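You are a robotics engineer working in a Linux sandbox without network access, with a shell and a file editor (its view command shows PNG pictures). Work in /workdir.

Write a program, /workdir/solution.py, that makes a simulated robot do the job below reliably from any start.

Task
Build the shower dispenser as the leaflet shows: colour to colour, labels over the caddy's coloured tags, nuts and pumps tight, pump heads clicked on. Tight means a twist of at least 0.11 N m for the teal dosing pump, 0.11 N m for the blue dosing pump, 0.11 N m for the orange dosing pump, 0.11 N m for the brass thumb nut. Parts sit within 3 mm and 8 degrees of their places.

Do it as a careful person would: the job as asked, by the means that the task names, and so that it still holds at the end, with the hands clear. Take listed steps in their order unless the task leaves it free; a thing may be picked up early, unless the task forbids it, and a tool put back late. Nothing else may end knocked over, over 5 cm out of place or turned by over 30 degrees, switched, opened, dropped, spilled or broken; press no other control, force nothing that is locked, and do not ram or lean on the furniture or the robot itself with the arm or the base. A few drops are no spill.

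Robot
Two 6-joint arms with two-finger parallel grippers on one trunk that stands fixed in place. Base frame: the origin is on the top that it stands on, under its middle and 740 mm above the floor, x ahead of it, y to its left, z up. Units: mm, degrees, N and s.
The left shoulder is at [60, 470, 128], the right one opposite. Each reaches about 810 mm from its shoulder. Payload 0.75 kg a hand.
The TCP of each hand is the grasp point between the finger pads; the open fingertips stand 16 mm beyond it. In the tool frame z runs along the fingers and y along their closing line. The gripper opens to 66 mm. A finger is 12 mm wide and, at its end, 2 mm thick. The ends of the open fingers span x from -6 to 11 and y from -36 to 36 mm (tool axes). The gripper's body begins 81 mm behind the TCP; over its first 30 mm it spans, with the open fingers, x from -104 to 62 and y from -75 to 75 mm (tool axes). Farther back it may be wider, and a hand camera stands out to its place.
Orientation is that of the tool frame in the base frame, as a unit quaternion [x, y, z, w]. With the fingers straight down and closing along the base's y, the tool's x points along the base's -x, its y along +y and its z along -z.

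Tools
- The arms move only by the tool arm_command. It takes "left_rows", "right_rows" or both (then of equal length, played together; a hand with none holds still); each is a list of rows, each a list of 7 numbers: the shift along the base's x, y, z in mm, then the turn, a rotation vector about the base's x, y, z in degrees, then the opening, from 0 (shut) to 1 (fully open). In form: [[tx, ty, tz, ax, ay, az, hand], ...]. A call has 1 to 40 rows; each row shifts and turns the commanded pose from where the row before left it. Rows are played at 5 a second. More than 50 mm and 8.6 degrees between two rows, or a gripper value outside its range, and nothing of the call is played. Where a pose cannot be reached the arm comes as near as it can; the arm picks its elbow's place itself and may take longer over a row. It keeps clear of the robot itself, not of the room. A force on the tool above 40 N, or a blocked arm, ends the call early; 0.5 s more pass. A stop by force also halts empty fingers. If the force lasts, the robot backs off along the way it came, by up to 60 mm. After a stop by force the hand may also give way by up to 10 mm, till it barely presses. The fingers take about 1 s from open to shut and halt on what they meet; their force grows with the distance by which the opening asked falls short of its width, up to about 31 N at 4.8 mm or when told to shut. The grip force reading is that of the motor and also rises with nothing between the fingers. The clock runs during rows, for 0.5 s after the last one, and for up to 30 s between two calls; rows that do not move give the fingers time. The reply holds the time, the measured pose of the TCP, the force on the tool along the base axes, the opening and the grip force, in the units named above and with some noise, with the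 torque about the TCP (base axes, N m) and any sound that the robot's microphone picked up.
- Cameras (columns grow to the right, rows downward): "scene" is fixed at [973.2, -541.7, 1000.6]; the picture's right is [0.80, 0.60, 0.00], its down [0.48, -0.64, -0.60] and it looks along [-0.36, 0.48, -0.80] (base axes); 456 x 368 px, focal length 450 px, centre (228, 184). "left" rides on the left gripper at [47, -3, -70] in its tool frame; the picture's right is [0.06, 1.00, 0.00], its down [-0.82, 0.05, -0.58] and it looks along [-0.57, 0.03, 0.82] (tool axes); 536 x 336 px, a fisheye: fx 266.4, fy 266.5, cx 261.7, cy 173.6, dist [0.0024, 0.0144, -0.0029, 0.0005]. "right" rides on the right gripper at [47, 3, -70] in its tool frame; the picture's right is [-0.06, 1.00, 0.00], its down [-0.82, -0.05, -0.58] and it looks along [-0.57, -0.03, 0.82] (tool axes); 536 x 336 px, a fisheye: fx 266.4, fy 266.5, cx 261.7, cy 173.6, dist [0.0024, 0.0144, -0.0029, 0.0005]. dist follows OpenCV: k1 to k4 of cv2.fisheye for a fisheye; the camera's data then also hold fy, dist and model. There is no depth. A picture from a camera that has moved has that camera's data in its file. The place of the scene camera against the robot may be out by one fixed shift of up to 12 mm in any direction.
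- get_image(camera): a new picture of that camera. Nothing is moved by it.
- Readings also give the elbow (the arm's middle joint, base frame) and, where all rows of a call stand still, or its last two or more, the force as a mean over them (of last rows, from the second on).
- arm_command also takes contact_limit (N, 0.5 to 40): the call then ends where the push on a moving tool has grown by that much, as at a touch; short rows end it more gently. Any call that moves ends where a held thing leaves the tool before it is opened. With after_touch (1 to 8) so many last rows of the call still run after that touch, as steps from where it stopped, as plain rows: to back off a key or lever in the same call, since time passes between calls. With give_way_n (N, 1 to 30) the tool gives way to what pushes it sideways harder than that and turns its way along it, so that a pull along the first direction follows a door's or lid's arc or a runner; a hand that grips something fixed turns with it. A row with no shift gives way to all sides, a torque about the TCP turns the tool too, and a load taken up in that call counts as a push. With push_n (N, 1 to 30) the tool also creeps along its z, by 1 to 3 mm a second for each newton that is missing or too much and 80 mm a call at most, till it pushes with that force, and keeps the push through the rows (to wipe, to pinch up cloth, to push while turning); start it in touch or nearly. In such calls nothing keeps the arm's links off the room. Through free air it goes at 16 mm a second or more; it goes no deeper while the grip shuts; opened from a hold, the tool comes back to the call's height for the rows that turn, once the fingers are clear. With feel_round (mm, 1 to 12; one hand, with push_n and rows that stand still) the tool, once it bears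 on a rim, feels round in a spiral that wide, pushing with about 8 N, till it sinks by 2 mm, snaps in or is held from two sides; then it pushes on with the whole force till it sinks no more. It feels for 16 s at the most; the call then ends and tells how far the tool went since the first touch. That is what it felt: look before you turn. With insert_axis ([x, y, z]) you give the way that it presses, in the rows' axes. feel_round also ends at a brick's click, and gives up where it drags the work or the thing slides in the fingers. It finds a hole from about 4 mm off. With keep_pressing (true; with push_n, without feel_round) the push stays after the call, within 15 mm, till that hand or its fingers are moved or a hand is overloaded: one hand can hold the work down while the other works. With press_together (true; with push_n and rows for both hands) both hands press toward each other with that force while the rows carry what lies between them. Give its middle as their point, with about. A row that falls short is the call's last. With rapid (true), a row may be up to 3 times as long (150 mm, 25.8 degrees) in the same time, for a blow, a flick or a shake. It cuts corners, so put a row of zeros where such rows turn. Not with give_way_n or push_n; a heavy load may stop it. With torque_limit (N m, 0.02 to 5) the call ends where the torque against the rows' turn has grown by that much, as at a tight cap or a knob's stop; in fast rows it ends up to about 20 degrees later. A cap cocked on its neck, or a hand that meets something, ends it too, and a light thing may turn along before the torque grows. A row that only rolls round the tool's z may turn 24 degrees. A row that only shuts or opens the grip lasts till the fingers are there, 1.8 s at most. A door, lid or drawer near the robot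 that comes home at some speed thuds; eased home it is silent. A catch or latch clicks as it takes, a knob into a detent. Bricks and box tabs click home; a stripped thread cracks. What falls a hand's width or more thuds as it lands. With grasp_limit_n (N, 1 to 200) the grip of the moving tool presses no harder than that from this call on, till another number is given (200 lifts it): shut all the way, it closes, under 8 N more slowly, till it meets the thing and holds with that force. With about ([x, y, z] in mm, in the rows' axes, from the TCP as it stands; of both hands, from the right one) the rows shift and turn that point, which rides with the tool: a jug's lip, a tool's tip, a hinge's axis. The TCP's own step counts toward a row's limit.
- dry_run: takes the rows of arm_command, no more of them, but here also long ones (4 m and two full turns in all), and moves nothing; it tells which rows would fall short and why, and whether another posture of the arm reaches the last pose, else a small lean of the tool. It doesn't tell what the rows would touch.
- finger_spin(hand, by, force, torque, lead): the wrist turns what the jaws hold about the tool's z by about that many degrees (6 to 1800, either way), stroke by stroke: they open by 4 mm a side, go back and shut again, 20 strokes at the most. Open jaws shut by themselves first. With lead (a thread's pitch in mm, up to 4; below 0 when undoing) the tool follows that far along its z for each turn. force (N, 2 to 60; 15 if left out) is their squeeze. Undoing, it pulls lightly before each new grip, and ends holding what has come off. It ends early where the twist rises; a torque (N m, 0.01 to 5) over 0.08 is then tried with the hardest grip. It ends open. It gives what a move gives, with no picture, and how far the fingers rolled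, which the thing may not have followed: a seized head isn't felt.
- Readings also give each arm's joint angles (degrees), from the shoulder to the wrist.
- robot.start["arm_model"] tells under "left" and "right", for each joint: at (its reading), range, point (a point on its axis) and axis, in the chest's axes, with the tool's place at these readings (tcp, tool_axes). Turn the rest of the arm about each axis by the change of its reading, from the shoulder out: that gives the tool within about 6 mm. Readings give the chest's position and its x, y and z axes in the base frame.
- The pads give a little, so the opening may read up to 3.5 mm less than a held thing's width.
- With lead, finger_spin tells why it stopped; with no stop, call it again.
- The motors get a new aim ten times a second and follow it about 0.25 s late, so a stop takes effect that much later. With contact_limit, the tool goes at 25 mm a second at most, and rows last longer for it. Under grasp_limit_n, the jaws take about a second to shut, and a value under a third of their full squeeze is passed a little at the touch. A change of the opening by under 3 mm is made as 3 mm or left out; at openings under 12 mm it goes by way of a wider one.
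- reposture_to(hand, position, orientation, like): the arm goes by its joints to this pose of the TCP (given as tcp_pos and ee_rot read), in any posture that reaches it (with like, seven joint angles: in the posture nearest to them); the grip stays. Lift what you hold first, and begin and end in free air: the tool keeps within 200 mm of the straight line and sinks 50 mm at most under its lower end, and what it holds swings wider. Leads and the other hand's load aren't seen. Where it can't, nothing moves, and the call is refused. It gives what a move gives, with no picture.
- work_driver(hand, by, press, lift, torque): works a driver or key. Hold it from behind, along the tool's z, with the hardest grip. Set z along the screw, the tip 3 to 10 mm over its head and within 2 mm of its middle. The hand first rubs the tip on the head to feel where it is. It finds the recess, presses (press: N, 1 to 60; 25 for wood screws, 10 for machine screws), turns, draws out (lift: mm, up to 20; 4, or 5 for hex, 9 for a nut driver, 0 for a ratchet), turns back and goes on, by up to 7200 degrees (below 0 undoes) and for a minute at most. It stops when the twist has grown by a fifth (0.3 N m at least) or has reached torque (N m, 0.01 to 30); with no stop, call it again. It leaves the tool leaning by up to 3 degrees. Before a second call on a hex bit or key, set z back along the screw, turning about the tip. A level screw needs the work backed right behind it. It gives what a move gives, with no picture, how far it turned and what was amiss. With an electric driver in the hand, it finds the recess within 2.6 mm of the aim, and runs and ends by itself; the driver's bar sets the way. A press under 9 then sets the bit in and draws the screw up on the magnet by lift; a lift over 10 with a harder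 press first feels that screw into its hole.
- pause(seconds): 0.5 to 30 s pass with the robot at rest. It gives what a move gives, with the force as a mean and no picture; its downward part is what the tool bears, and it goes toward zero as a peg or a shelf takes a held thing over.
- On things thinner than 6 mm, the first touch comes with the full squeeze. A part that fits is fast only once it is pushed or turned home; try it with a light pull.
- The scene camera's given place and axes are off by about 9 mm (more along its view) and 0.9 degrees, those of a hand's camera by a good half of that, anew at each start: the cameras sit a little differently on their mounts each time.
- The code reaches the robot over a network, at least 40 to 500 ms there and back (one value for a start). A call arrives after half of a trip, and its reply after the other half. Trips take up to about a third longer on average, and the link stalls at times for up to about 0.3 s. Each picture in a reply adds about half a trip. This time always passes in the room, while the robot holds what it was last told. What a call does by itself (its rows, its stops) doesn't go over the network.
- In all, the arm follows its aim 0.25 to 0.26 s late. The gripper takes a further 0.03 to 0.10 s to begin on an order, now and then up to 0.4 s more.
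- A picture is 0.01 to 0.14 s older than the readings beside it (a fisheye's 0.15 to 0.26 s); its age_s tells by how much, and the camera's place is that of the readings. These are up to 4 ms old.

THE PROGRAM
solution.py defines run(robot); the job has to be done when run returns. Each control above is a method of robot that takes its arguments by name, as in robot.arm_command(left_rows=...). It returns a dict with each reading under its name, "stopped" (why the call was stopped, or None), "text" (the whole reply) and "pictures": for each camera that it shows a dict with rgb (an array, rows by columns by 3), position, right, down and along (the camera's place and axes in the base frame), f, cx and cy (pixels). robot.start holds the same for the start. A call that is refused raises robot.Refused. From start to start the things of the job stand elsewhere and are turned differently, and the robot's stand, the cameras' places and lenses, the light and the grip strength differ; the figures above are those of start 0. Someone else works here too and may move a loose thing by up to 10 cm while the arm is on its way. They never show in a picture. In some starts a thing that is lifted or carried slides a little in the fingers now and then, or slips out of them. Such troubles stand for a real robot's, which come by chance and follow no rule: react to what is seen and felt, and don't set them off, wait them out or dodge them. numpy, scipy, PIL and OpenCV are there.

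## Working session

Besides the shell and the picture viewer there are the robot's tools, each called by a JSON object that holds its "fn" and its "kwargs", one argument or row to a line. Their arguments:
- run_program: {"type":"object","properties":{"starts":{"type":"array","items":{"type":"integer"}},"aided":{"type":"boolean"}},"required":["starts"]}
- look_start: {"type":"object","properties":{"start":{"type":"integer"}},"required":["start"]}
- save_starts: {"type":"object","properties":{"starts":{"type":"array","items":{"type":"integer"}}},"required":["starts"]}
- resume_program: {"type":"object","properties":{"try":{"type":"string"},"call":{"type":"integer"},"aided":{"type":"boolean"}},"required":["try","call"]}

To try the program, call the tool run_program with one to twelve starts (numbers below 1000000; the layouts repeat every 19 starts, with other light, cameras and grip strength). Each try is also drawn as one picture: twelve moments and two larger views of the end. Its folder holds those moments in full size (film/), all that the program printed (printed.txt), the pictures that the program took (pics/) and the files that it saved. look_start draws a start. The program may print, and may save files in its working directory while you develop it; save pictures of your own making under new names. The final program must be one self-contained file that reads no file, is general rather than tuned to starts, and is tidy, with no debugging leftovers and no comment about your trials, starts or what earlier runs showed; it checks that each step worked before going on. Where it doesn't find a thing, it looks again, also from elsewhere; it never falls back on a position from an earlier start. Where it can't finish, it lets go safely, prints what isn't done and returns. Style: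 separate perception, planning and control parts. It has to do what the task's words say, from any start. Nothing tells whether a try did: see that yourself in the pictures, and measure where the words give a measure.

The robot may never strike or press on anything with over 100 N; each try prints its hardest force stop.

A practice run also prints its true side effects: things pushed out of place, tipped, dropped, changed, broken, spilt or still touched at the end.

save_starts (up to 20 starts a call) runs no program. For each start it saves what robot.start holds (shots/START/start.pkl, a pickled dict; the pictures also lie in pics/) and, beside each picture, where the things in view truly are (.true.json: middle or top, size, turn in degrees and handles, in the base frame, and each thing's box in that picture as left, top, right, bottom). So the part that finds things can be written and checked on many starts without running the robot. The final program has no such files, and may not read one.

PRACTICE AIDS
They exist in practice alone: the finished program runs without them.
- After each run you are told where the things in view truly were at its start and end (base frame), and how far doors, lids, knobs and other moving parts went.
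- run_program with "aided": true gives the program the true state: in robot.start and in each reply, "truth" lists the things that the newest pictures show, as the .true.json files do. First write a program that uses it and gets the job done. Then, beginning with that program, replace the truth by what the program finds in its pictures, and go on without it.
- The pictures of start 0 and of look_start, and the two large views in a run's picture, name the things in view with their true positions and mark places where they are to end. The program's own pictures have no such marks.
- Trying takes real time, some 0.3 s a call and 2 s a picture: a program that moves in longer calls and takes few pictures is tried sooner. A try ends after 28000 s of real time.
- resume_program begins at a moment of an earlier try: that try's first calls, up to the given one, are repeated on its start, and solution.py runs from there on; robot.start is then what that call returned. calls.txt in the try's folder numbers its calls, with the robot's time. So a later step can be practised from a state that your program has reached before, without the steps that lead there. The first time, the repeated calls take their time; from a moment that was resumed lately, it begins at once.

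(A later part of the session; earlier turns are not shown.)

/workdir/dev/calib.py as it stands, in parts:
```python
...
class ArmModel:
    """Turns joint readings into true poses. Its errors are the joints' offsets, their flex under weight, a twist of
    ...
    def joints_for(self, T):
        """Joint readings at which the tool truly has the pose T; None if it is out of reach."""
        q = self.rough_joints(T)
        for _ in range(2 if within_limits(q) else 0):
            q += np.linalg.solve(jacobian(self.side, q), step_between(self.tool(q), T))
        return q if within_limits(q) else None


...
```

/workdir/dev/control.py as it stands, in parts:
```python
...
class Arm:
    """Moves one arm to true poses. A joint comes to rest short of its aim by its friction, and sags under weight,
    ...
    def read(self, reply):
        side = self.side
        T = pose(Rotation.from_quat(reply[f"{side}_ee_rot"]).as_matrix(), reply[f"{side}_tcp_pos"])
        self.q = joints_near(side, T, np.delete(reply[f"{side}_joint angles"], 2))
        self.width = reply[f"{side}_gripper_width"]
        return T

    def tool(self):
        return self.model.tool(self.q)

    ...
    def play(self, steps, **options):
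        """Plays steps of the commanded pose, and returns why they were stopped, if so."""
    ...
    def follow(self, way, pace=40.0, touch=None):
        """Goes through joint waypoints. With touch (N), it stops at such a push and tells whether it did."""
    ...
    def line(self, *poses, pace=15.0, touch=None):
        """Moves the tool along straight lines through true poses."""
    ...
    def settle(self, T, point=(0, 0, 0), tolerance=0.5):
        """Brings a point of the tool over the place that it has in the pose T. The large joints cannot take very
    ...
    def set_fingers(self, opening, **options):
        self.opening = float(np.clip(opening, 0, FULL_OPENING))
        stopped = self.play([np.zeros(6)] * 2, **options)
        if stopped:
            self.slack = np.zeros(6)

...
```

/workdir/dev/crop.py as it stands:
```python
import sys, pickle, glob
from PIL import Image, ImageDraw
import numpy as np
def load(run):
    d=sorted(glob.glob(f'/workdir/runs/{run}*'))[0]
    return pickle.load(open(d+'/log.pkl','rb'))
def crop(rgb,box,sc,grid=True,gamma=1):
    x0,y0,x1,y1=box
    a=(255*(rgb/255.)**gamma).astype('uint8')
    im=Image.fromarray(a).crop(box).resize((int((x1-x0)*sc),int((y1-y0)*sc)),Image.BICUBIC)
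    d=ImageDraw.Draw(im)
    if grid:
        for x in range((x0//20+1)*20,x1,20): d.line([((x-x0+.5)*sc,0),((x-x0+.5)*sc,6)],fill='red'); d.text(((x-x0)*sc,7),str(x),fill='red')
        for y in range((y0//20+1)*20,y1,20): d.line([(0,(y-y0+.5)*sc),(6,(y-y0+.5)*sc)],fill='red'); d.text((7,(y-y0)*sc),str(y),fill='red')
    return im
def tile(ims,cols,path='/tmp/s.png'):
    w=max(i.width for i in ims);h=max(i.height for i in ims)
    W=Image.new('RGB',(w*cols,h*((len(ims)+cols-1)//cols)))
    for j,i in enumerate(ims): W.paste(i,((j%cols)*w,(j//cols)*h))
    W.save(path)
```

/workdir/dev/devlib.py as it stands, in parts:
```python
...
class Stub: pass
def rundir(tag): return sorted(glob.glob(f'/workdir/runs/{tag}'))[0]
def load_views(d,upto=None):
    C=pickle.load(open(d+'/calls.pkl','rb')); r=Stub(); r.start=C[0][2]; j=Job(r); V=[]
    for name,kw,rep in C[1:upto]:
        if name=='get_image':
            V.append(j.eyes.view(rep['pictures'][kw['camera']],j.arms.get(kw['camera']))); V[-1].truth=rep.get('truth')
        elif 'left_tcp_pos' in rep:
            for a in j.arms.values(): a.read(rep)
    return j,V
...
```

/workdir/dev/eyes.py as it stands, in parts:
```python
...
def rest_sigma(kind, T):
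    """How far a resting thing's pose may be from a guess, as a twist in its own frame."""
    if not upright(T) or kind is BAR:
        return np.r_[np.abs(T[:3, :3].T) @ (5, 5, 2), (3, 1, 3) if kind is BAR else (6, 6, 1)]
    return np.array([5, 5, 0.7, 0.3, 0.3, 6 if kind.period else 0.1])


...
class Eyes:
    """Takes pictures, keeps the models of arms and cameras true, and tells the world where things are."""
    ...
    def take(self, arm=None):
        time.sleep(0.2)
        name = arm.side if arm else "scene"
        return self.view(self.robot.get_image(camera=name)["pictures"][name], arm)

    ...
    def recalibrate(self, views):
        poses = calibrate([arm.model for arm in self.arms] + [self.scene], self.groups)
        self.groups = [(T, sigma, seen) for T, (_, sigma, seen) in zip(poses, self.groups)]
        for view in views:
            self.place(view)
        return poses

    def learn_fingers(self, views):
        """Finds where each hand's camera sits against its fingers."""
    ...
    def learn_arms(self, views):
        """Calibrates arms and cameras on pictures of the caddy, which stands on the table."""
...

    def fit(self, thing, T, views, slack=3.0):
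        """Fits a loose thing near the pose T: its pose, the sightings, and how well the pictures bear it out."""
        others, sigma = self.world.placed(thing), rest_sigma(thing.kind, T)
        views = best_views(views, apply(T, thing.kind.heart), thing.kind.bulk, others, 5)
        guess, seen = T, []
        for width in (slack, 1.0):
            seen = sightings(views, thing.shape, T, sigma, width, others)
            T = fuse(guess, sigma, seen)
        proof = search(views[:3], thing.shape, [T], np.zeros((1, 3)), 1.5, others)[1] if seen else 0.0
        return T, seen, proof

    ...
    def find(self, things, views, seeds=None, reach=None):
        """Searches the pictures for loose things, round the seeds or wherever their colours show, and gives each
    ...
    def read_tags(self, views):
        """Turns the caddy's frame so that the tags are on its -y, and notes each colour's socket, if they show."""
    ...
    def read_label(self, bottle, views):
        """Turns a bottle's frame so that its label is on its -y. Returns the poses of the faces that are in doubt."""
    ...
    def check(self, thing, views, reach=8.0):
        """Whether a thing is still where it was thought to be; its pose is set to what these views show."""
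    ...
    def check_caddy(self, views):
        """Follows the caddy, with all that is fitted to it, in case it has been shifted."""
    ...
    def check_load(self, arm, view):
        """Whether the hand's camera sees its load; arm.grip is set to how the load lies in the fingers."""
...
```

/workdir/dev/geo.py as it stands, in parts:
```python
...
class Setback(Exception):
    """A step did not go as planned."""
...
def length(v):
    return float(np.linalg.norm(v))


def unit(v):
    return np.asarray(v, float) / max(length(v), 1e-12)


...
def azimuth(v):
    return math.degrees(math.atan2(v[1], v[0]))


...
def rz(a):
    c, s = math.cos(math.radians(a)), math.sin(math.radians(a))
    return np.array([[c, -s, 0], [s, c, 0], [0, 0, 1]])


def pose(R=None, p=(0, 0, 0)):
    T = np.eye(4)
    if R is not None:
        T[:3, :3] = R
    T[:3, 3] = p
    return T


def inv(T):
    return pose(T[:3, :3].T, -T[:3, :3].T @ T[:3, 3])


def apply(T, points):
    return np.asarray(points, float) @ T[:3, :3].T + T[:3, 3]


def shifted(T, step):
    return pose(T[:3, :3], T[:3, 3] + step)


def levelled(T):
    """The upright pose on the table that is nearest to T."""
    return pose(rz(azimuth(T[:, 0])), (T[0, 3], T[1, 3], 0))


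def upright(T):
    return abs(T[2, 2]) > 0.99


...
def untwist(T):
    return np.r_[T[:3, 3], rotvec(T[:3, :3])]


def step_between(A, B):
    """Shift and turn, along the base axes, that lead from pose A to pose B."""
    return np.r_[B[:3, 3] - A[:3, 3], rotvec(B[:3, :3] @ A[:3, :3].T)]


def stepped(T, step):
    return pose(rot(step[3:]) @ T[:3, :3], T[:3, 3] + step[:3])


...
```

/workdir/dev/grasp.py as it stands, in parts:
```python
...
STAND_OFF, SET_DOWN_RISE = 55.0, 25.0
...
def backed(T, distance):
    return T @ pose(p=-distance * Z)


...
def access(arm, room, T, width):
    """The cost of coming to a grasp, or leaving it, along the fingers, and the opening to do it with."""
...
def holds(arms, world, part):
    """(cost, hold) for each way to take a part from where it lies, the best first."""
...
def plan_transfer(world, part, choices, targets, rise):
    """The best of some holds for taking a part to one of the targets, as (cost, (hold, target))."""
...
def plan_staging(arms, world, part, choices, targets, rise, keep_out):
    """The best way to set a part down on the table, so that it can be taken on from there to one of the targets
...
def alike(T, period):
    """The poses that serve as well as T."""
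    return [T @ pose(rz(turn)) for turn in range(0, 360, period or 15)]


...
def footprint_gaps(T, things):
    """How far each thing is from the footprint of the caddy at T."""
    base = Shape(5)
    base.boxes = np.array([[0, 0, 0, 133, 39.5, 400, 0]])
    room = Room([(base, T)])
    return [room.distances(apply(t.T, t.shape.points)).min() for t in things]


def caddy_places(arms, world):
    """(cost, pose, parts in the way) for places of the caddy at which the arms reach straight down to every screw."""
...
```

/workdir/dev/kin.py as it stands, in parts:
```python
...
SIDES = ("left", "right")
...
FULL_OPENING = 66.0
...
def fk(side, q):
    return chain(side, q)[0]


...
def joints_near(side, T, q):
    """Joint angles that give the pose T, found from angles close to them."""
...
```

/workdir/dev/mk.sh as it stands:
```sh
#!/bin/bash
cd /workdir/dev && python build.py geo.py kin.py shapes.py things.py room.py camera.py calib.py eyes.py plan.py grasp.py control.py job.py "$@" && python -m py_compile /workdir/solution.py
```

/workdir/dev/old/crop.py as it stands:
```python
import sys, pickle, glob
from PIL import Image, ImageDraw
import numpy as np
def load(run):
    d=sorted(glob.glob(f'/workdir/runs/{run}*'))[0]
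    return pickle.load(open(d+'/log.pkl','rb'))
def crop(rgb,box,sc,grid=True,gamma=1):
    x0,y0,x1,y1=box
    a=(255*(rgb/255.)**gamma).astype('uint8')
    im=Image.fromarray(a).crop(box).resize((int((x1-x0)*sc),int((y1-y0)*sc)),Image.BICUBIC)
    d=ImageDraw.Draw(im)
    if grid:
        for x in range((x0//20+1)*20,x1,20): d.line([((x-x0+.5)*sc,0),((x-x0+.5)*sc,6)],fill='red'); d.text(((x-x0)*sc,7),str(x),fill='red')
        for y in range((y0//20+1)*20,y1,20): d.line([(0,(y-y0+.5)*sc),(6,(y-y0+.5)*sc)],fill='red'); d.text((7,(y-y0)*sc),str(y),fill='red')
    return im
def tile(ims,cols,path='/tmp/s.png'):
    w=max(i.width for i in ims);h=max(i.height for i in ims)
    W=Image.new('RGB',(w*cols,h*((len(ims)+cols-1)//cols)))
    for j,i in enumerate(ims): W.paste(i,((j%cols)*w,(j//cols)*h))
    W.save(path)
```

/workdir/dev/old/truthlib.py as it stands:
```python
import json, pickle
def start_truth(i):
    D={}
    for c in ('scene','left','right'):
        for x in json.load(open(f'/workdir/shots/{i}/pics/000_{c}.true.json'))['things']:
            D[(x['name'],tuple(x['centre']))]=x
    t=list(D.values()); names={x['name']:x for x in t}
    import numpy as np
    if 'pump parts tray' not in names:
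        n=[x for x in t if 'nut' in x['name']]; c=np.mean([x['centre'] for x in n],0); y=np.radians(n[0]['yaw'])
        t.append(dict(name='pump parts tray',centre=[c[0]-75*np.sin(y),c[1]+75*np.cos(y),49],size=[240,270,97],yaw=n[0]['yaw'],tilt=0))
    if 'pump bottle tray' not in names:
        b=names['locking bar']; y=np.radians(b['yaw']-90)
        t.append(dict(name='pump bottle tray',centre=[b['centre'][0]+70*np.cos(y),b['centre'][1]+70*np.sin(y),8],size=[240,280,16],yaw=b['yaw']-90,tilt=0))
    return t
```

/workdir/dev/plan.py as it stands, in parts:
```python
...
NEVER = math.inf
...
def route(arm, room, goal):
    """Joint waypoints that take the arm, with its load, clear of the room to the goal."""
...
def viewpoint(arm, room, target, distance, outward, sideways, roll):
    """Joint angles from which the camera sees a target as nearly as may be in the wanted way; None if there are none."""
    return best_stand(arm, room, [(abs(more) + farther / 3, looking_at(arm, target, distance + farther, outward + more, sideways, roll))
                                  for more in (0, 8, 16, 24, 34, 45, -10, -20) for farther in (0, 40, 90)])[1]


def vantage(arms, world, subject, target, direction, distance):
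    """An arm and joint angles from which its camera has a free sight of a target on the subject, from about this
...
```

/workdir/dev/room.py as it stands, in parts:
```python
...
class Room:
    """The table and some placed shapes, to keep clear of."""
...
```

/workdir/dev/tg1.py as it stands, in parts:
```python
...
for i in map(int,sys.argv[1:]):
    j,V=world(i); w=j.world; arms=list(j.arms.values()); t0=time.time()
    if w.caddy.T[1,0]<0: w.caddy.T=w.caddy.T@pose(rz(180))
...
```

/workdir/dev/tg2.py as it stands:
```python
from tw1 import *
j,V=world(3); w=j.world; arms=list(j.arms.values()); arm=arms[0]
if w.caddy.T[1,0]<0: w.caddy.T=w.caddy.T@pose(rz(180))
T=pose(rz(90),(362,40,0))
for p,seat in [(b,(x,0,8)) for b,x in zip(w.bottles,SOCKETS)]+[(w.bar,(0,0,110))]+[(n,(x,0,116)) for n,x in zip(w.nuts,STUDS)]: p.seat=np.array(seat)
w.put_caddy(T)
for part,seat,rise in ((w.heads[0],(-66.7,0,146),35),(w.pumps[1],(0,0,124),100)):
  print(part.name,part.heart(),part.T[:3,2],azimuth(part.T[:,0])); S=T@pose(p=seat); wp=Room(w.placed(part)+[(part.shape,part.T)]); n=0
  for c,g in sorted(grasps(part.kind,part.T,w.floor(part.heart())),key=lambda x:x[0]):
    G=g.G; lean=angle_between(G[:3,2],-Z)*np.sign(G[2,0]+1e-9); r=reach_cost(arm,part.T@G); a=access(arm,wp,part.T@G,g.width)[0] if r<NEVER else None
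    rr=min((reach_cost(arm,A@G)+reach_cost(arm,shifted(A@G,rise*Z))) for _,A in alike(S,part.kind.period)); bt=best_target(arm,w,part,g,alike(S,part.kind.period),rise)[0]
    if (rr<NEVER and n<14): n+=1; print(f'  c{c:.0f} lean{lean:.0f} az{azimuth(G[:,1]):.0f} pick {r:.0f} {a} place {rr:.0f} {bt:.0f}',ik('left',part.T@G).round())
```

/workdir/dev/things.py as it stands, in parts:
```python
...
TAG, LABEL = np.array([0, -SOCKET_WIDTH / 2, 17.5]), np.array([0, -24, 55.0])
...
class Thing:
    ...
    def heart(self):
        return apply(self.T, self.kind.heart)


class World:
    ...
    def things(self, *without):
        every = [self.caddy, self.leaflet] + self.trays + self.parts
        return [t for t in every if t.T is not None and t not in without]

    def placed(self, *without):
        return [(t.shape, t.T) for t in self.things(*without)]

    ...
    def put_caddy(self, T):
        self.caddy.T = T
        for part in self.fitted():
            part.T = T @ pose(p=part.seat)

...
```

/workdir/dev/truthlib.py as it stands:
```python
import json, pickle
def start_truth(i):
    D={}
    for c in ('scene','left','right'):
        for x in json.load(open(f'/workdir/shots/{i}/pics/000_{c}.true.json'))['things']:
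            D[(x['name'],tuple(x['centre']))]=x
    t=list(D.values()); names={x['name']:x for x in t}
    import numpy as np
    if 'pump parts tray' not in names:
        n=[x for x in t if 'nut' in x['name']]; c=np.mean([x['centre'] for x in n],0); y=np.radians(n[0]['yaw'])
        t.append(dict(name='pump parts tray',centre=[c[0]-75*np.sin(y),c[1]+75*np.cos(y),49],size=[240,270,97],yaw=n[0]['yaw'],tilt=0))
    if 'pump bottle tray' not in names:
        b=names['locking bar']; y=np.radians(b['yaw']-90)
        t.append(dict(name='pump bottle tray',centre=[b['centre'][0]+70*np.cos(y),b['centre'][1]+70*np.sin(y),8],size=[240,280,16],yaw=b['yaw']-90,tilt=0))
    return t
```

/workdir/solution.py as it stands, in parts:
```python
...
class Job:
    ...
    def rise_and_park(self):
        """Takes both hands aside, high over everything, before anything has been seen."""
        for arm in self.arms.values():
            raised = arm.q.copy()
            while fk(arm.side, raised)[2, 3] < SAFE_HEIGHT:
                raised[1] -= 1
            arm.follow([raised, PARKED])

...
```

```bash
cd /workdir/dev; head -5 ../runs/009_start15/calls.txt | cut -c1-200; tail -2 ../runs/009_start15/calls.txt | cut -c1-200; ls ../runs/009_start15; cat > job.py <<'E'
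from control import *
# ======================================================================================
# The job
# ======================================================================================

CADDY_LOOKS = ((20, 0, 0), (30, 22, 75), (25, -22, -75), (45, 0, -150), (30, 8, 140))
AREA_LOOKS = {"left": (((640, 170), (15, 0, 100)), ((430, 190), (0, 0, 30)), ((400, 430), (5, 0, -130)),
                       ((470, 330), (20, 10, 150)), ((620, 440), (10, 0, 0)), ((580, 300), (5, -10, -60))),
              "right": (((560, -290), (15, 15, 90)), ((470, -300), (5, -20, -60)), ((510, -410), (0, 0, 0)))}
PARKED = np.array([0.0, -24.0, 98.0, 0.0, 88.0, 0.0])
SAFE_HEIGHT, UNKNOWN_HEIGHT = 330.0, 135.0


class Job:
    def __init__(self, robot):
        self.robot, self.world = robot, World()
        self.arms = [Arm(robot, side) for side in SIDES]
        self.eyes = Eyes(robot, self.world, self.arms)
        self.views = []

    def travel(self, arm, goal, table=0.0):
        """Takes an arm to these joint angles, once the other one is out of the way."""
        if goal is None:
            raise Setback(f"the {arm.side} arm cannot reach that far")
        for other in self.arms:
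            if other is not arm and np.abs(other.q - PARKED).max() > 5:
                other.follow(route(other, Room(self.world.placed(other.load), table), PARKED))
        arm.follow(route(arm, Room(self.world.placed(arm.load), table), goal))

    def look(self, arm, target, distance, posture, table=0.0):
        goal = viewpoint(arm, Room(self.world.placed(), table), np.asarray(target, float), distance, *posture)
        if goal is None:
            return []
        self.travel(arm, goal, table)
        return [self.eyes.take(arm)]

    def look_from(self, subject, target, direction, distance=200):
        stand = vantage(self.arms, self.world, subject, target, direction, distance)
        if stand is None:
            return []
        stand[0].opening = FULL_OPENING
        self.travel(*stand)
        return [self.eyes.take(stand[0])]

    def rise_and_park(self):
        """Takes both hands aside, high over everything, before anything has been seen."""
        for arm in self.arms:
            raised = arm.q.copy()
            while fk(arm.side, raised)[2, 3] < SAFE_HEIGHT:
                raised[1] -= 1
            arm.follow([raised, PARKED])

    def survey(self):
        world, eyes = self.world, self.eyes
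        self.rise_and_park()
        views = [eyes.take()]
        eyes.find([world.caddy], views, [np.array([470, 0])], 160)
        for arm in self.arms:
            for posture in CADDY_LOOKS:
                views += self.look(arm, world.caddy.heart(), 240, posture, UNKNOWN_HEIGHT)
            for place, posture in AREA_LOOKS[arm.side]:
                views += self.look(arm, (*place, 20), 300, posture, UNKNOWN_HEIGHT)
        eyes.learn_fingers(views)
        eyes.learn_arms(views)
        eyes.find([world.leaflet], views, [(190, 0)], 160)
        eyes.find([world.trays[0]], views, [(510, 320)], 130)
        eyes.find([world.trays[1]], views, [(510, -320)], 130)
        eyes.find(world.bottles, views)
        eyes.find([world.bar], views, [(510, -400)], 110)
        eyes.find(world.pumps + world.heads + world.nuts, views)
        eyes.learn_from_parts(views)
        self.views = views

    def read_labels(self):
        for bottle in self.world.bottles:
            for k in range(5):
                doubtful = self.eyes.read_label(bottle, self.views)
                if not doubtful:
                    break
                T = doubtful[k % len(doubtful)]
                self.views += self.look_from(bottle, apply(T, LABEL), unit(-T[:3, 1] + 0.7 * Z))
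            else:
                raise Setback(f"the label of the {bottle.name} cannot be made out")

    def grasp(self, part, hold):
        """Comes to a part, looks at it once more, and grips it."""
        arm, G = hold.arm, hold.grasp.G
        arm.opening = hold.opening
        self.travel(arm, arm.model.joints_for(backed(part.T @ G, STAND_OFF)))
        before = part.T  #D
        if not self.eyes.check(part, [self.eyes.take(arm)]):
            raise Setback(f"the {part.name} is not where it was")
        note("seen", step_between(before, part.T), self.eyes.proof)  #D
        arm.line(backed(part.T @ G, 30))
        arm.line(part.T @ G, touch=20)
        note("arrived", step_between(part.T @ G, arm.tool()))  #D
        arm.settle(part.T @ G, tolerance=1.0)
        arm.set_fingers(0)
        note("gripped", step_between(part.T @ G, arm.tool()), arm.width, hold.grasp.width)  #D
        if not hold.grasp.width - 5 < arm.width < hold.grasp.width + 3:
            raise Setback(f"the fingers missed the {part.name}")
        arm.load, arm.grip = part, inv(G) @ shifted(np.eye(4), np.zeros(3))

    def pick(self, part, hold):
        self.grasp(part, hold)
        T = hold.arm.tool()
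        hold.arm.line(*[shifted(T, shift) for shift in hold.way_out])
        self.watch_load(hold.arm)

    def watch_load(self, arm):
        view, before = self.eyes.take(arm), arm.grip
        seen = self.eyes.check_load(arm, view)
        note("load", seen, untwist(arm.grip @ inv(before))[3:], apply(arm.grip, arm.load.kind.heart) - apply(before, arm.load.kind.heart), self.eyes.proof, arm.width)  #D
        if not seen:
            raise Setback(f"the {arm.load.name} is not in the hand")
        return view

    def release(self, arm, width):
        part = arm.load
        part.T, arm.load = arm.tool() @ arm.grip, None
        cost, opening = access(arm, Room(self.world.placed()), arm.tool(), width)
        arm.set_fingers(opening or width + 9)
        arm.line(backed(arm.tool(), STAND_OFF))

    def move_caddy(self):
        world, caddy = self.world, self.world.caddy
        _, place, blocking = caddy_places(self.arms, world)[0]
        note("caddy to", place[:2, 3], azimuth(place[:, 0]), [t.name for t in blocking])  #D
        _, (hold, _) = plan_transfer(world, caddy, holds(self.arms, world, caddy), [place], 0)
        self.grasp(caddy, hold)
        hold.arm.line(shifted(place @ hold.grasp.G, (0, 0, hold.arm.tool()[2, 3] - (place @ hold.grasp.G)[2, 3])), pace=8)
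        self.release(hold.arm, hold.grasp.width)
        caddy.T = levelled(caddy.T)
        before = caddy.T  #D
        self.eyes.check_caddy([self.eyes.take(hold.arm)])
        note("caddy at", step_between(place, before), step_between(before, caddy.T), self.eyes.proof)  #D
        views = []
        for side, turn in ((1, 35), (-1, 35), (1, -35), (-1, -35)):
            front = side * np.sign(caddy.T[0, 1]) * rz(turn) @ caddy.T[:3, 1]
            views += self.look_from(caddy, apply(caddy.T, TAG * (1, -np.sign(front @ caddy.T[:3, 1]), 1)), unit(front + 0.8 * Z), 220)
            self.eyes.read_tags(views)
            if world.socket:
                break
        note("tags", world.socket, len(views))  #D

    def bring(self, part, seat, rise):
        """Takes a part to the height rise over its seat; returns the hold and the pose for it in the caddy's frame."""
        world = self.world
        for _ in range(3):
            choices, targets = holds(self.arms, world, part), alike(world.caddy.T @ pose(p=seat), part.kind.period)
            cost, plan = plan_transfer(world, part, choices, targets, rise)
            staged, staging = plan_staging(self.arms, world, part, choices, targets, rise, []) if cost > 35 else (NEVER, None)
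            note("plan", part.name, cost, staged)  #D
            if staged + 12 >= cost:
                break
            self.set_aside(part, *staging)
        if plan is None:
            raise Setback(f"no way to take the {part.name} to its place")
        hold, target = plan
        local = inv(world.caddy.T) @ target
        self.pick(part, hold)
        self.travel(hold.arm, hold.arm.model.joints_for(shifted(target, rise * Z) @ inv(hold.arm.grip)))
        return hold, local

    def set_aside(self, part, hold, place):
        arm = hold.arm
        self.pick(part, hold)
        self.travel(arm, arm.model.joints_for(shifted(place, SET_DOWN_RISE * Z) @ inv(arm.grip)))
        self.watch_load(arm)
        arm.line(shifted(place, -Z) @ inv(arm.grip), touch=15)
        note("set down", step_between(place, arm.tool() @ arm.grip))  #D
        self.release(arm, hold.grasp.width)
        part.T = place
        if not self.eyes.check(part, [self.eyes.take(arm)]):
            raise Setback(f"the {part.name} did not stay where it was put")
        note("lies", step_between(place, part.T), self.eyes.proof)  #D

    def aim(self, arm, local, height):
        """Looks at the load and the caddy, and brings the load to that height over its place; returns that place."""
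        before = self.world.caddy.T  #D
        if not self.eyes.check_caddy([self.watch_load(arm)]):
            raise Setback("the caddy is not where it was")
        note("caddy seen", step_between(before, self.world.caddy.T), self.eyes.proof)  #D
        target = self.world.caddy.T @ local
        goal = shifted(target, height * Z) @ inv(arm.grip)
        arm.line(goal, pace=8)
        note("first shot", step_between(shifted(target, height * Z), arm.tool() @ arm.grip))  #D
        arm.settle(goal, apply(arm.grip, (0, 0, 0)))
        note("settled", step_between(shifted(target, height * Z), arm.tool() @ arm.grip))  #D
        return target

    def insert(self, part, seat, rise, entry, press=2.0, touch=15):
        hold, local = self.bring(part, seat, rise)
        arm = hold.arm
        self.aim(arm, local, entry + 10)
        target = self.aim(arm, local, entry + 3)
        stopped = arm.line(shifted(target, -press * Z) @ inv(arm.grip), pace=6, touch=touch)
        note("lowered", stopped, step_between(target, arm.tool() @ arm.grip), arm.force)  #D
        self.release(arm, hold.grasp.width)
        part.seat = np.array(seat, float)
        self.world.put_caddy(self.world.caddy.T)
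        view = self.eyes.take(arm)
        self.eyes.check_caddy([view])
        before = part.T  #D
        self.eyes.check(part, [view])
        note("sits", step_between(before, part.T), self.eyes.proof)  #D
E
python - <<'E'
s=open('eyes.py').read()
s=s.replace('''    def fit(self, thing''','''    def learn_from_parts(self, views):
        """Carries the calibration on over the table, with the things that were found there."""
        found = [t for t in self.world.things(self.world.caddy, self.world.leaflet) if t.seen]
        self.groups += [(t.T, rest_sigma(t.kind, t.T) * (3, 3, 1, 1, 1, 1) if upright(t.T) else rest_sigma(t.kind, t.T), t.seen)
                        for t in found]
        for thing, T in zip([self.world.caddy] + found, self.recalibrate(views)[-len(found) - 1:]):
            thing.T = T

    def fit(self, thing''')
open('eyes.py','w').write(s)
s=open('control.py').read()
s=s.replace("""        self.width = reply[f"{side}_gripper_width"]
""","""        self.width, self.force = reply[f"{side}_gripper_width"], np.array(reply[f"{side}_force"])
""")
open('control.py','w').write(s)
s=open('devlib.py').read()
s=s.replace("j.arms.get(kw['camera'])","dict(zip(SIDES,j.arms)).get(kw['camera'])").replace("j.arms.values()","j.arms")
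open('devlib.py','w').write(s)
E
sed -i 's/list(j.arms.values())/j.arms/; s/j.arms\[.left.\]/j.arms[0]/' tg1.py tg2.py tg3.py
cat > spy.py <<'E'
from job import *
import pickle, traceback, os
np.set_printoptions(precision=1,suppress=True,linewidth=220)
SPY=[]
def note(*a):
    def f(x):
        if isinstance(x,(float,np.floating)): return f'{x:.2f}'
        if isinstance(x,np.ndarray): return '['+' '.join(f'{v:.1f}' for v in x.ravel())+']'
        if isinstance(x,tuple): return '('+' '.join(f(v) for v in x)+')'
        return str(x)
    print(f'#{SPY[0].n() if SPY else 0}',*map(f,a),flush=True)
import builtins; builtins.note=note
class Spy:
    """Records every call for offline replay."""
    def __init__(s, robot, base=0): s.robot=robot; s.start=robot.start; s.Refused=robot.Refused; s.calls=[('start',{},robot.start)]; s.base=base; SPY[:]=[s]
    def n(s): return s.base+len(s.calls)-1
    def __getattr__(s, name):
        if name.startswith('__'): raise AttributeError(name)
        def call(**kw):
            r=getattr(s.robot,name)(**kw); s.calls.append((name,kw,r))
            return r
        return call
    def save(s): pickle.dump(s.calls,open('calls.pkl','wb'))
    def truth(s,word):
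        for _,_,r in s.calls[::-1]:
            T=[t for t in r.get('truth') or [] if word in t['name']]
            if T: return [(t['name'].split()[0],t['centre'],t['yaw'],t['tilt']) for t in T]
def everything(w): return [w.caddy,w.leaflet]+w.trays+w.parts
def state(j):
    w=j.world
    return dict(things=[{k:v for k,v in t.__dict__.items() if k not in ('kind','shape','seen')} for t in everything(w)],socket=w.socket,scene=j.eyes.scene.errors,
        arms=[dict(mount=a.model.given_mount,errors=a.model.errors,slack=a.slack,opening=a.opening,grip=a.grip,load=a.load and a.load.name,q=a.q,width=a.width) for a in j.arms])
def checkpoint(j,tag):
    pickle.dump(state(j),open(f'ck_{j.robot.n()}.pkl','wb')); note('CHECKPOINT',tag,'t',j.robot.calls[-1][2].get('time'))
def restore(robot,S):
    j=Job.__new__(Job); j.robot=robot; j.world=w=World(); j.views=[]; j.arms=[]
    for t,d in zip(everything(w),S['things']): t.__dict__.update(d)
    w.socket=S['socket']
    for side,d in zip(SIDES,S['arms']):
        a=Arm.__new__(Arm); a.robot=robot; a.side=side; a.model=ArmModel(side,d['mount']); a.model.errors=d['errors']
        a.slack,a.opening,a.grip,a.q,a.width=d['slack'],d['opening'],d['grip'],d['q'],d['width']; a.load=([t for t in everything(w) if t.name==d['load']]+[None])[0]; j.arms.append(a)
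    j.eyes=Eyes(robot,w,j.arms); j.eyes.scene.errors=S['scene']
    return j
def begin(robot,ck=None):
    if ck is None: return Job(Spy(robot))
    return restore(Spy(robot,ck[1]),pickle.load(open(f'/workdir/runs/{ck[0]}/ck_{ck[1]}.pkl','rb')))
E
cat > m_a.py <<'E'
from spy import *
def run(robot):
    j=begin(robot); w=j.world
    try:
        j.survey(); note([(t.name,round(t.proof,2)) for t in everything(w) if t.proof<.4]); j.read_labels(); checkpoint(j,'surveyed')
        j.move_caddy(); checkpoint(j,'caddy')
        for b in w.bottles:
            j.insert(b,(w.socket[b.paint],0,8),40,19.3); note(j.robot.truth(b.name),j.robot.truth('caddy')); checkpoint(j,b.name)
        j.insert(w.bar,(0,0,110),35,20); note(j.robot.truth('bar'),j.robot.truth('caddy')); checkpoint(j,'bar')
    except Exception: traceback.print_exc(file=__import__('sys').stdout)
    finally: j.robot.save()
E
./mk.sh spy.py m_a.py
```

```text
1 3.0 s arm_command
2 7.1 s arm_command
3 7.5 s get_image
4 11.6 s arm_command
5 12.0 s get_image
45 118.8 s get_image
46 121.2 s arm_command
calls.pkl
calls.txt
film
film.png
follows.pkl
pics
printed.txt
solution.py
```

{"fn": "run_program", "kwargs": {
  "starts": [15],
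  "aided": true
}}

```text
start 15: the program ran to its end; ended at 317 s after 127 calls; force stops 0; side effects: caddy bottle2 is still touched; picture: runs/010_start15/film.png
truly, at the start (base frame, mm): dispenser caddy middle [462.0, 9.0, 64.0], turned 96.0 degrees; teal pump bottle middle [603.0, -302.0, 65.0], turned 92.0 degrees; blue pump bottle middle [521.0, -305.0, 65.0], turned 92.0 degrees; orange pump bottle middle [439.0, -307.0, 65.0], turned 92.0 degrees; locking bar middle [537.0, -424.0, 19.0], turned -178.0 degrees; teal dosing pump middle [458.0, 434.0, 15.0], turned -99.0 degrees; teal pump head middle [517.0, 251.0, 13.0], turned 92.0 degrees; blue dosing pump middle [373.0, 343.0, 15.0], turned 24.0 degrees; blue pump head middle [514.0, 317.0, 13.0], turned 92.0 degrees; orange dosing pump middle [677.0, 321.0, 15.0], turned 171.0 degrees; orange pump head middle [526.0, 398.0, 13.0], turned -67.0 degrees; brass thumb nut middle [585.0, 280.0, 12.0], turned 92.0 degrees; brass thumb nut middle [583.0, 360.0, 12.0], turned 92.0 degrees; dispenser leaflet middle [189.0, 14.0, 133.0], turned 95.0 degrees; pump parts tray middle [509.0, 317.0, 49.0], turned 92.0 degrees; pump bottle tray middle [534.0, -354.0, 8.0], turned 92.0 degrees
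truly, at the end (base frame, mm): dispenser caddy middle [370.0, 40.0, 64.0], turned 102.0 degrees; teal pump bottle middle [383.0, -25.0, 70.0], turned 102.0 degrees; blue pump bottle middle [361.0, 38.0, 81.0], turned 102.0 degrees; orange pump bottle middle [359.0, 105.0, 114.0], turned 101.0 degrees; locking bar middle [537.0, -424.0, 19.0], turned -178.0 degrees; teal dosing pump middle [458.0, 434.0, 15.0], turned -99.0 degrees; teal pump head middle [517.0, 251.0, 13.0], turned 92.0 degrees; blue dosing pump middle [373.0, 343.0, 15.0], turned 24.0 degrees; blue pump head middle [514.0, 317.0, 13.0], turned 92.0 degrees; orange dosing pump middle [677.0, 321.0, 15.0], turned 171.0 degrees; orange pump head middle [526.0, 398.0, 13.0], turned -67.0 degrees; brass thumb nut middle [585.0, 280.0, 12.0], turned 92.0 degrees; brass thumb nut middle [583.0, 360.0, 12.0], turned 92.0 degrees; dispenser leaflet middle [189.0, 14.0, 133.0], turned 95.0 degrees; pump parts tray middle [509.0, 317.0, 49.0], turned 92.0 degrees
0, 'orange': 66.7} 1
#61 CHECKPOINT caddy t None
#61 plan teal bottle 2.03 inf
#64 seen [-0.9 0.4 -0.1 -0.2 0.2 -0.4] 0.51
#66 arrived [0.6 -1.1 -1.0 -0.1 -0.2 -0.1]
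#70 gripped [-0.2 -1.2 -1.9 0.4 0.3 -0.3] 22.40 24
#72 load True [-0.2 0.8 -0.2] [0.8 0.3 -2.0] (0.64 0.72) 22.40
#74 load True [0.1 0.1 0.6] [-0.1 -0.4 0.2] (0.61 0.70) 22.40
#74 caddy seen [0.1 -1.7 -0.9 -0.1 -0.3 -0.3] 0.28
#75 first shot [2.9 -0.3 1.3 0.3 -0.1 -0.4]
#80 settled [-0.8 -1.6 -0.1 -0.2 -0.1 -0.0]
#81 load True [-0.1 0.0 0.2] [0.1 0.1 -0.2] (0.61 0.68) 22.40
#81 caddy seen [-0.1 0.0 0.4 -0.0 -0.0 0.0] 0.34
#82 first shot [-1.2 -1.5 -1.8 -0.5 0.2 -0.3]
#85 settled [0.0 -0.2 -0.9 -0.1 -0.0 0.0]
#86 lowered False [0.5 0.9 0.7 0.3 -0.3 -0.1] [-1.4 0.4 8.3]
#89 sits [-0.3 0.1 0.4 -0.0 0.2 0.1] 0.50
#89 None [('dispenser', [370.0, 40.0, 64.0], 102.0, 0)]
#89 CHECKPOINT teal bottle t None
#89 plan blue bottle 3.43 inf
#91 seen [-0.1 0.0 -0.1 -0.4 0.1 -0.4] 0.47
#93 arrived [1.2 -0.6 -0.2 -0.3 0.2 0.0]
#97 gripped [-0.6 0.1 -0.2 -0.1 -0.1 0.0] 22.00 24
#99 load True [0.1 0.6 -0.2] [0.5 -0.1 0.8] (0.58 0.66) 22.00
#101 load True [-0.2 -0.2 0.0] [0.2 0.2 -1.2] (0.66 0.63) 22.00
#101 caddy seen [0.3 -0.6 -0.4 0.2 0.0 0.1] 0.53
#102 first shot [-1.3 -0.4 1.4 -0.1 0.0 0.2]
#107 settled [-1.6 -0.2 -3.4 -0.2 0.4 0.1]
#108 load True [0.1 -0.1 0.1] [-0.0 -0.1 -0.1] (0.66 0.64) 22.00
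#108 caddy seen [-0.1 -0.2 0.1 -0.1 -0.0 -0.0] 0.51
#109 first shot [1.9 1.1 1.8 0.4 -0.5 -0.3]
#114 settled [-0.5 -0.1 -0.6 -0.1 0.1 0.1]
#115 lowered False [5.1 7.3 21.2 2.4 -1.3 -0.1] [3.9 4.6 9.7]
#118 sits [0.0 0.0 0.0 0.0 0.0 0.0] 0.00
#118 None [('dispenser', [370.0, 40.0, 64.0], 102.0, 0)]
#118 CHECKPOINT blue bottle t None
#118 plan orange bottle 8.96 inf
#120 seen [-0.5 -0.3 0.2 0.0 0.2 1.3] 0.54
#122 arrived [0.5 0.8 -0.6 -0.3 0.3 0.2]
#123 gripped [0.5 0.8 -0.7 -0.3 0.3 0.2] 22.80 24
#125 load True [-0.2 0.4 0.4] [0.0 -0.0 -0.4] (0.59 0.80) 22.80
#127 load True [-0.2 -0.2 -0.1] [-0.2 0.2 0.1] (0.60 0.76) 22.80
Traceback (most recent call last):
  File "solution.py", line 1966, in run
    j.insert(b,(w.socket[b.paint],0,8),40,19.3); note(j.robot.truth(b.name),j.robot.truth('caddy')); checkpoint(j,b.name)
    ~~~~~~~~^^^^^^^^^^^^^^^^^^^^^^^^^^^^^^^^^^^
  File "solution.py", line 1899, in insert
    self.aim(arm, local, entry + 10)
    ~~~~~~~~^^^^^^^^^^^^^^^^^^^^^^^^
  File "solution.py", line 1886, in aim
    raise Setback("the caddy is not where it was")
<run_path>.Setback: the caddy is not where it was
```

```bash
cd /workdir/dev; export OMP_NUM_THREADS=1; head -c 900 ../runs/010_start15/printed.txt; cat > tj1.py <<'E'
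from devlib import *
import sys
def joints(C,side):
    r=Stub(); r.start=C[0][2]; a=Arm.__new__(Arm); a.side=side; T=a.read(C[0][2]); cmd=T.copy(); out={}
    for n,(name,kw,rep) in enumerate(C):
        if 'left_tcp_pos' not in rep: continue
        q0=a.q.copy(); c0=cmd.copy()
        for row in kw.get(side+'_rows',[]): cmd=stepped(cmd,np.array(row[:6]))
        a.read(rep); st=step_between(c0,cmd)
        qc=joints_near(side,stepped(fk(side,q0),st),q0) if length(st[:3])<80 else q0*np.nan
        out[n]=(q0,qc-q0,a.q-q0,len(kw.get(side+'_rows',[])),a.force,rep['stopped'])
    return out
if __name__=='__main__':
    C=pickle.load(open(rundir(sys.argv[1])+'/calls.pkl','rb')); O=joints(C,sys.argv[2])
    for n in range(int(sys.argv[3]),int(sys.argv[4])):
        if n in O: print(n,O[n][3],'cmd',O[n][1],'got',O[n][2],O[n][4].round())
    print(O[n-1][0] if n-1 in O else '')
E
python tj1.py 010_start15 right 75 87;python tj1.py 010_start15 right 102 116
```

```text
#45 []
#47 CHECKPOINT surveyed t None
#47 caddy to [354.0 32.0] 98.00 []
#50 seen [-0.4 1.8 0.7 -0.0 0.3 -0.0] 0.56
#52 arrived [-0.1 -1.3 2.2 -0.0 0.1 -0.4]
#55 gripped [-0.4 -0.5 -2.4 0.0 -0.4 -0.2] 54.80 55.20
#59 caddy at [17.0 8.5 0.0 0.0 0.0 2.1] [-3.2 -3.0 1.0 -0.0 0.2 0.9] 0.54
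#61 tags {'teal': -66.7, 'blue': 0.0, 'orange': 66.7} 1
#61 CHECKPOINT caddy t None
#61 plan teal bottle 2.03 inf
#64 seen [-0.9 0.4 -0.1 -0.2 0.2 -0.4] 0.51
#66 arrived [0.6 -1.1 -1.0 -0.1 -0.2 -0.1]
#70 gripped [-0.2 -1.2 -1.9 0.4 0.3 -0.3] 22.40 24
#72 load True [-0.2 0.8 -0.2] [0.8 0.3 -2.0] (0.64 0.72) 22.40
#74 load True [0.1 0.1 0.6] [-0.1 -0.4 0.2] (0.61 0.70) 22.40
#74 caddy seen [0.1 -1.7 -0.9 -0.1 -0.3 -0.3] 0.28
#75 first shot [2.9 -0.3 1.3 0.3 -0.1 -0.4]
#80 settled [-0.8 -1.6 -0.1 -0.2 -0.1 -0.0]
#81 load True [-0.1 0.0 0.2] [0.1 0.1 -0.2] (0.61 0.68) 22.40
#81 caddy seen [-0.1 0.0 0.4 -0.0 -75 6 cmd [ 0.73 -0.2   2.77 -0.65 -2.4   0.58] got [ 0.14 -0.31  2.81 -0.43 -2.62  0.63] [ 6. 10.  2.]
76 3 cmd [ 0.29  0.    0.02 -0.03  0.44 -0.74] got [ 0.26 -0.07  0.39 -0.24 -0.03 -0.25] [ 7. 10.  2.]
77 3 cmd [-0.01 -0.   -0.01  0.36 -0.36  0.77] got [ 0.12 -0.2   0.43  0.33 -0.48  0.48] [ 5. 10.  2.]
78 5 cmd [ 0.01 -0.07 -0.72 -0.52  0.69 -0.66] got [ 0.02  0.12 -0.83 -0.24  1.12 -0.57] [ 0.  1. -2.]
79 3 cmd [-0.01 -0.01 -0.01 -0.02 -0.47  0.66] got [ 0.01 -0.04 -0.32 -0.29 -0.66  0.34] [ 3.  5. -0.]
80 5 cmd [ 0.01  0.09  0.95  0.24  0.28 -0.65] got [-0.03 -0.01  0.98  0.25  0.1  -0.  ] [ 5. 10.  1.]
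82 5 cmd [-0.65  1.66  1.1   0.28 -1.53  0.66] got [-0.02  0.39  0.9   0.13 -0.94  0.27] [1. 3. 2.]
83 5 cmd [ 0.01 -1.64  0.15 -0.38 -0.33 -0.66] got [-0.07 -0.15  0.33 -0.03 -0.51 -0.29] [ 2.  4. -0.]
84 3 cmd [-0.01 -0.01 -0.    0.41 -0.39  0.74] got [-0.03 -0.17  0.16  0.1  -0.64  0.32] [ 4.  8. -1.]
85 3 cmd [ 0.01 -0.06 -0.69  0.04  0.61 -0.76] got [ 0.03  0.04 -0.17 -0.03  0.57 -0.22] [-1. -0. -3.]
86 8 cmd [-0.1   2.14  4.24 -0.31 -4.09  1.99] got [ 0.03 -0.21  4.35 -0.17 -4.3   1.65] [-1.  0.  8.]
[  62.86   37.7    51.5   -21.41   84.18 -100.38]
102 6 cmd [-0.83 -2.67  4.48  0.93 -3.05 -1.08] got [-0.05 -1.28  4.27  0.64 -2.58 -0.97] [5. 7. 0.]
103 3 cmd [-0.01  0.   -0.   -0.43 -0.2   0.83] got [-0.02  0.   -0.02 -0.05 -0.13  0.3 ] [6. 9. 2.]
104 3 cmd [ 0.01  0.   -0.01 -0.12 -0.05 -0.69] got [ 0.01 -0.24  0.75 -0.1  -0.83 -0.22] [4. 6. 0.]
105 3 cmd [-0.01 -0.07 -0.64  0.03  0.59  0.65] got [-0.06 -0.01 -0.06  0.04  0.78  0.04] [-1. -1. -3.]
106 3 cmd [ 0.01  1.76 -0.87  0.34 -0.21 -0.73] got [-0.03  0.3  -1.06  0.09  0.06 -0.13] [-7. -7. -2.]
107 5 cmd [-0.01  0.05  0.92  0.08 -0.22  0.67] got [-0.01  0.17  0.91  0.3  -0.38 -0.1 ] [-3. -3. -1.]
109 5 cmd [ 0.6  -1.85  1.83 -0.36 -1.54 -0.97] got [ 0.07 -0.87  2.   -0.48 -2.13 -0.18] [ 7. 10.  1.]
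110 3 cmd [ 0.01  1.65 -1.64  0.24  1.05 -0.07] got [-0.02  0.34 -1.57  0.27  1.7  -0.22] [-7. -9. -3.]
111 5 cmd [-0.    0.03  0.95 -0.25 -1.08  0.7 ] got [ 0.05  0.22  0.79 -0.44 -1.62  0.46] [4. 4. 2.]
112 3 cmd [ 0.01  0.    0.01  0.23  1.03 -0.63] got [-0.02  0.06  0.05  0.23  0.98 -0.42] [1. 2. 0.]
113 3 cmd [-0.01  0.   -0.01  0.09 -0.4   0.66] got [-0.01 -0.01 -0.01  0.45  0.18  0.21] [-3. -6. -1.]
114 3 cmd [ 0.01 -0.   -0.   -0.38 -0.38 -0.69] got [ 0.03 -0.01 -0.01 -0.35 -0.28 -0.13] [-6. -9. -2.]
115 8 cmd [-0.67 -1.58  5.09  0.59 -4.78 -1.28] got [-0.2  -1.94  4.18  0.63 -4.91 -1.28] [ 4.  5. 10.]
[ 55.36  41.16  44.97  12.39  77.58 131.63]
```

```bash
cd /workdir/dev; cat > m_id.py <<'E'
from spy import *
def run(robot):
    j=begin(robot); a=j.arms[1]; j.rise_and_park(); L=[]
    a.follow([np.array([45,20,60,12,78,100.]),np.array([45,36,46,12,80,100.])])
    base=a.q.copy(); c=base.copy()
    def go(dq,tag,rows=1):
        nonlocal c
        st=step_between(fk('right',c),fk('right',c+dq)); c=c+dq
        a.play([st/rows]*rows+[np.zeros(6)]); L.append((tag,c-base,a.q-base,np.delete(j.robot.calls[-1][2]['right_joint angles'],2)-base,a.force))
    for k in range(4): go(np.zeros(6),'rest')
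    for jn,st,n in ((0,.1,12),(1,.15,14),(2,.15,12),(3,.1,8),(4,.1,8),(5,.1,8)):
        for sg,m in ((1,n),(-1,n+4),(1,4)):
            for k in range(m): go(np.eye(6)[jn]*st*sg,f'j{jn}')
    pickle.dump(L,open('id.pkl','wb'))
E
./mk.sh spy.py m_id.py
```

```text
(no output)
```

{"fn": "run_program", "kwargs": {
  "starts": [15]
}}

```text
start 15: the program ran to its end; ended at 199 s after 179 calls; force stops 0; side effects: none; picture: runs/011_start15/film.png
truly, at the start (base frame, mm): dispenser caddy middle [462.0, 9.0, 64.0], turned 96.0 degrees; teal pump bottle middle [603.0, -302.0, 65.0], turned 92.0 degrees; blue pump bottle middle [521.0, -305.0, 65.0], turned 92.0 degrees; orange pump bottle middle [439.0, -307.0, 65.0], turned 92.0 degrees; locking bar middle [537.0, -424.0, 19.0], turned -178.0 degrees; teal dosing pump middle [458.0, 434.0, 15.0], turned -99.0 degrees; teal pump head middle [517.0, 251.0, 13.0], turned 92.0 degrees; blue dosing pump middle [373.0, 343.0, 15.0], turned 24.0 degrees; blue pump head middle [514.0, 317.0, 13.0], turned 92.0 degrees; orange dosing pump middle [677.0, 321.0, 15.0], turned 171.0 degrees; orange pump head middle [526.0, 398.0, 13.0], turned -67.0 degrees; brass thumb nut middle [585.0, 280.0, 12.0], turned 92.0 degrees; brass thumb nut middle [583.0, 360.0, 12.0], turned 92.0 degrees; dispenser leaflet middle [189.0, 14.0, 133.0], turned 95.0 degrees; pump parts tray middle [509.0, 317.0, 49.0], turned 92.0 degrees; pump bottle tray middle [534.0, -354.0, 8.0], turned 92.0 degrees
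truly, at the end (base frame, mm): dispenser caddy middle [462.0, 9.0, 64.0], turned 96.0 degrees; teal pump bottle middle [603.0, -302.0, 65.0], turned 92.0 degrees; blue pump bottle middle [521.0, -305.0, 65.0], turned 92.0 degrees; orange pump bottle middle [439.0, -307.0, 65.0], turned 92.0 degrees; locking bar middle [537.0, -424.0, 19.0], turned -178.0 degrees; teal dosing pump middle [458.0, 434.0, 15.0], turned -99.0 degrees; teal pump head middle [517.0, 251.0, 13.0], turned 92.0 degrees; blue dosing pump middle [373.0, 343.0, 15.0], turned 24.0 degrees; blue pump head middle [514.0, 317.0, 13.0], turned 92.0 degrees; orange dosing pump middle [677.0, 321.0, 15.0], turned 171.0 degrees; orange pump head middle [526.0, 398.0, 13.0], turned -67.0 degrees; brass thumb nut middle [585.0, 280.0, 12.0], turned 92.0 degrees; brass thumb nut middle [583.0, 360.0, 12.0], turned 92.0 degrees; dispenser leaflet middle [189.0, 14.0, 133.0], turned 95.0 degrees; pump parts tray middle [509.0, 317.0, 49.0], turned 92.0 degrees; pump bottle tray middle [534.0, -354.0, 8.0], turned 92.0 degrees
```

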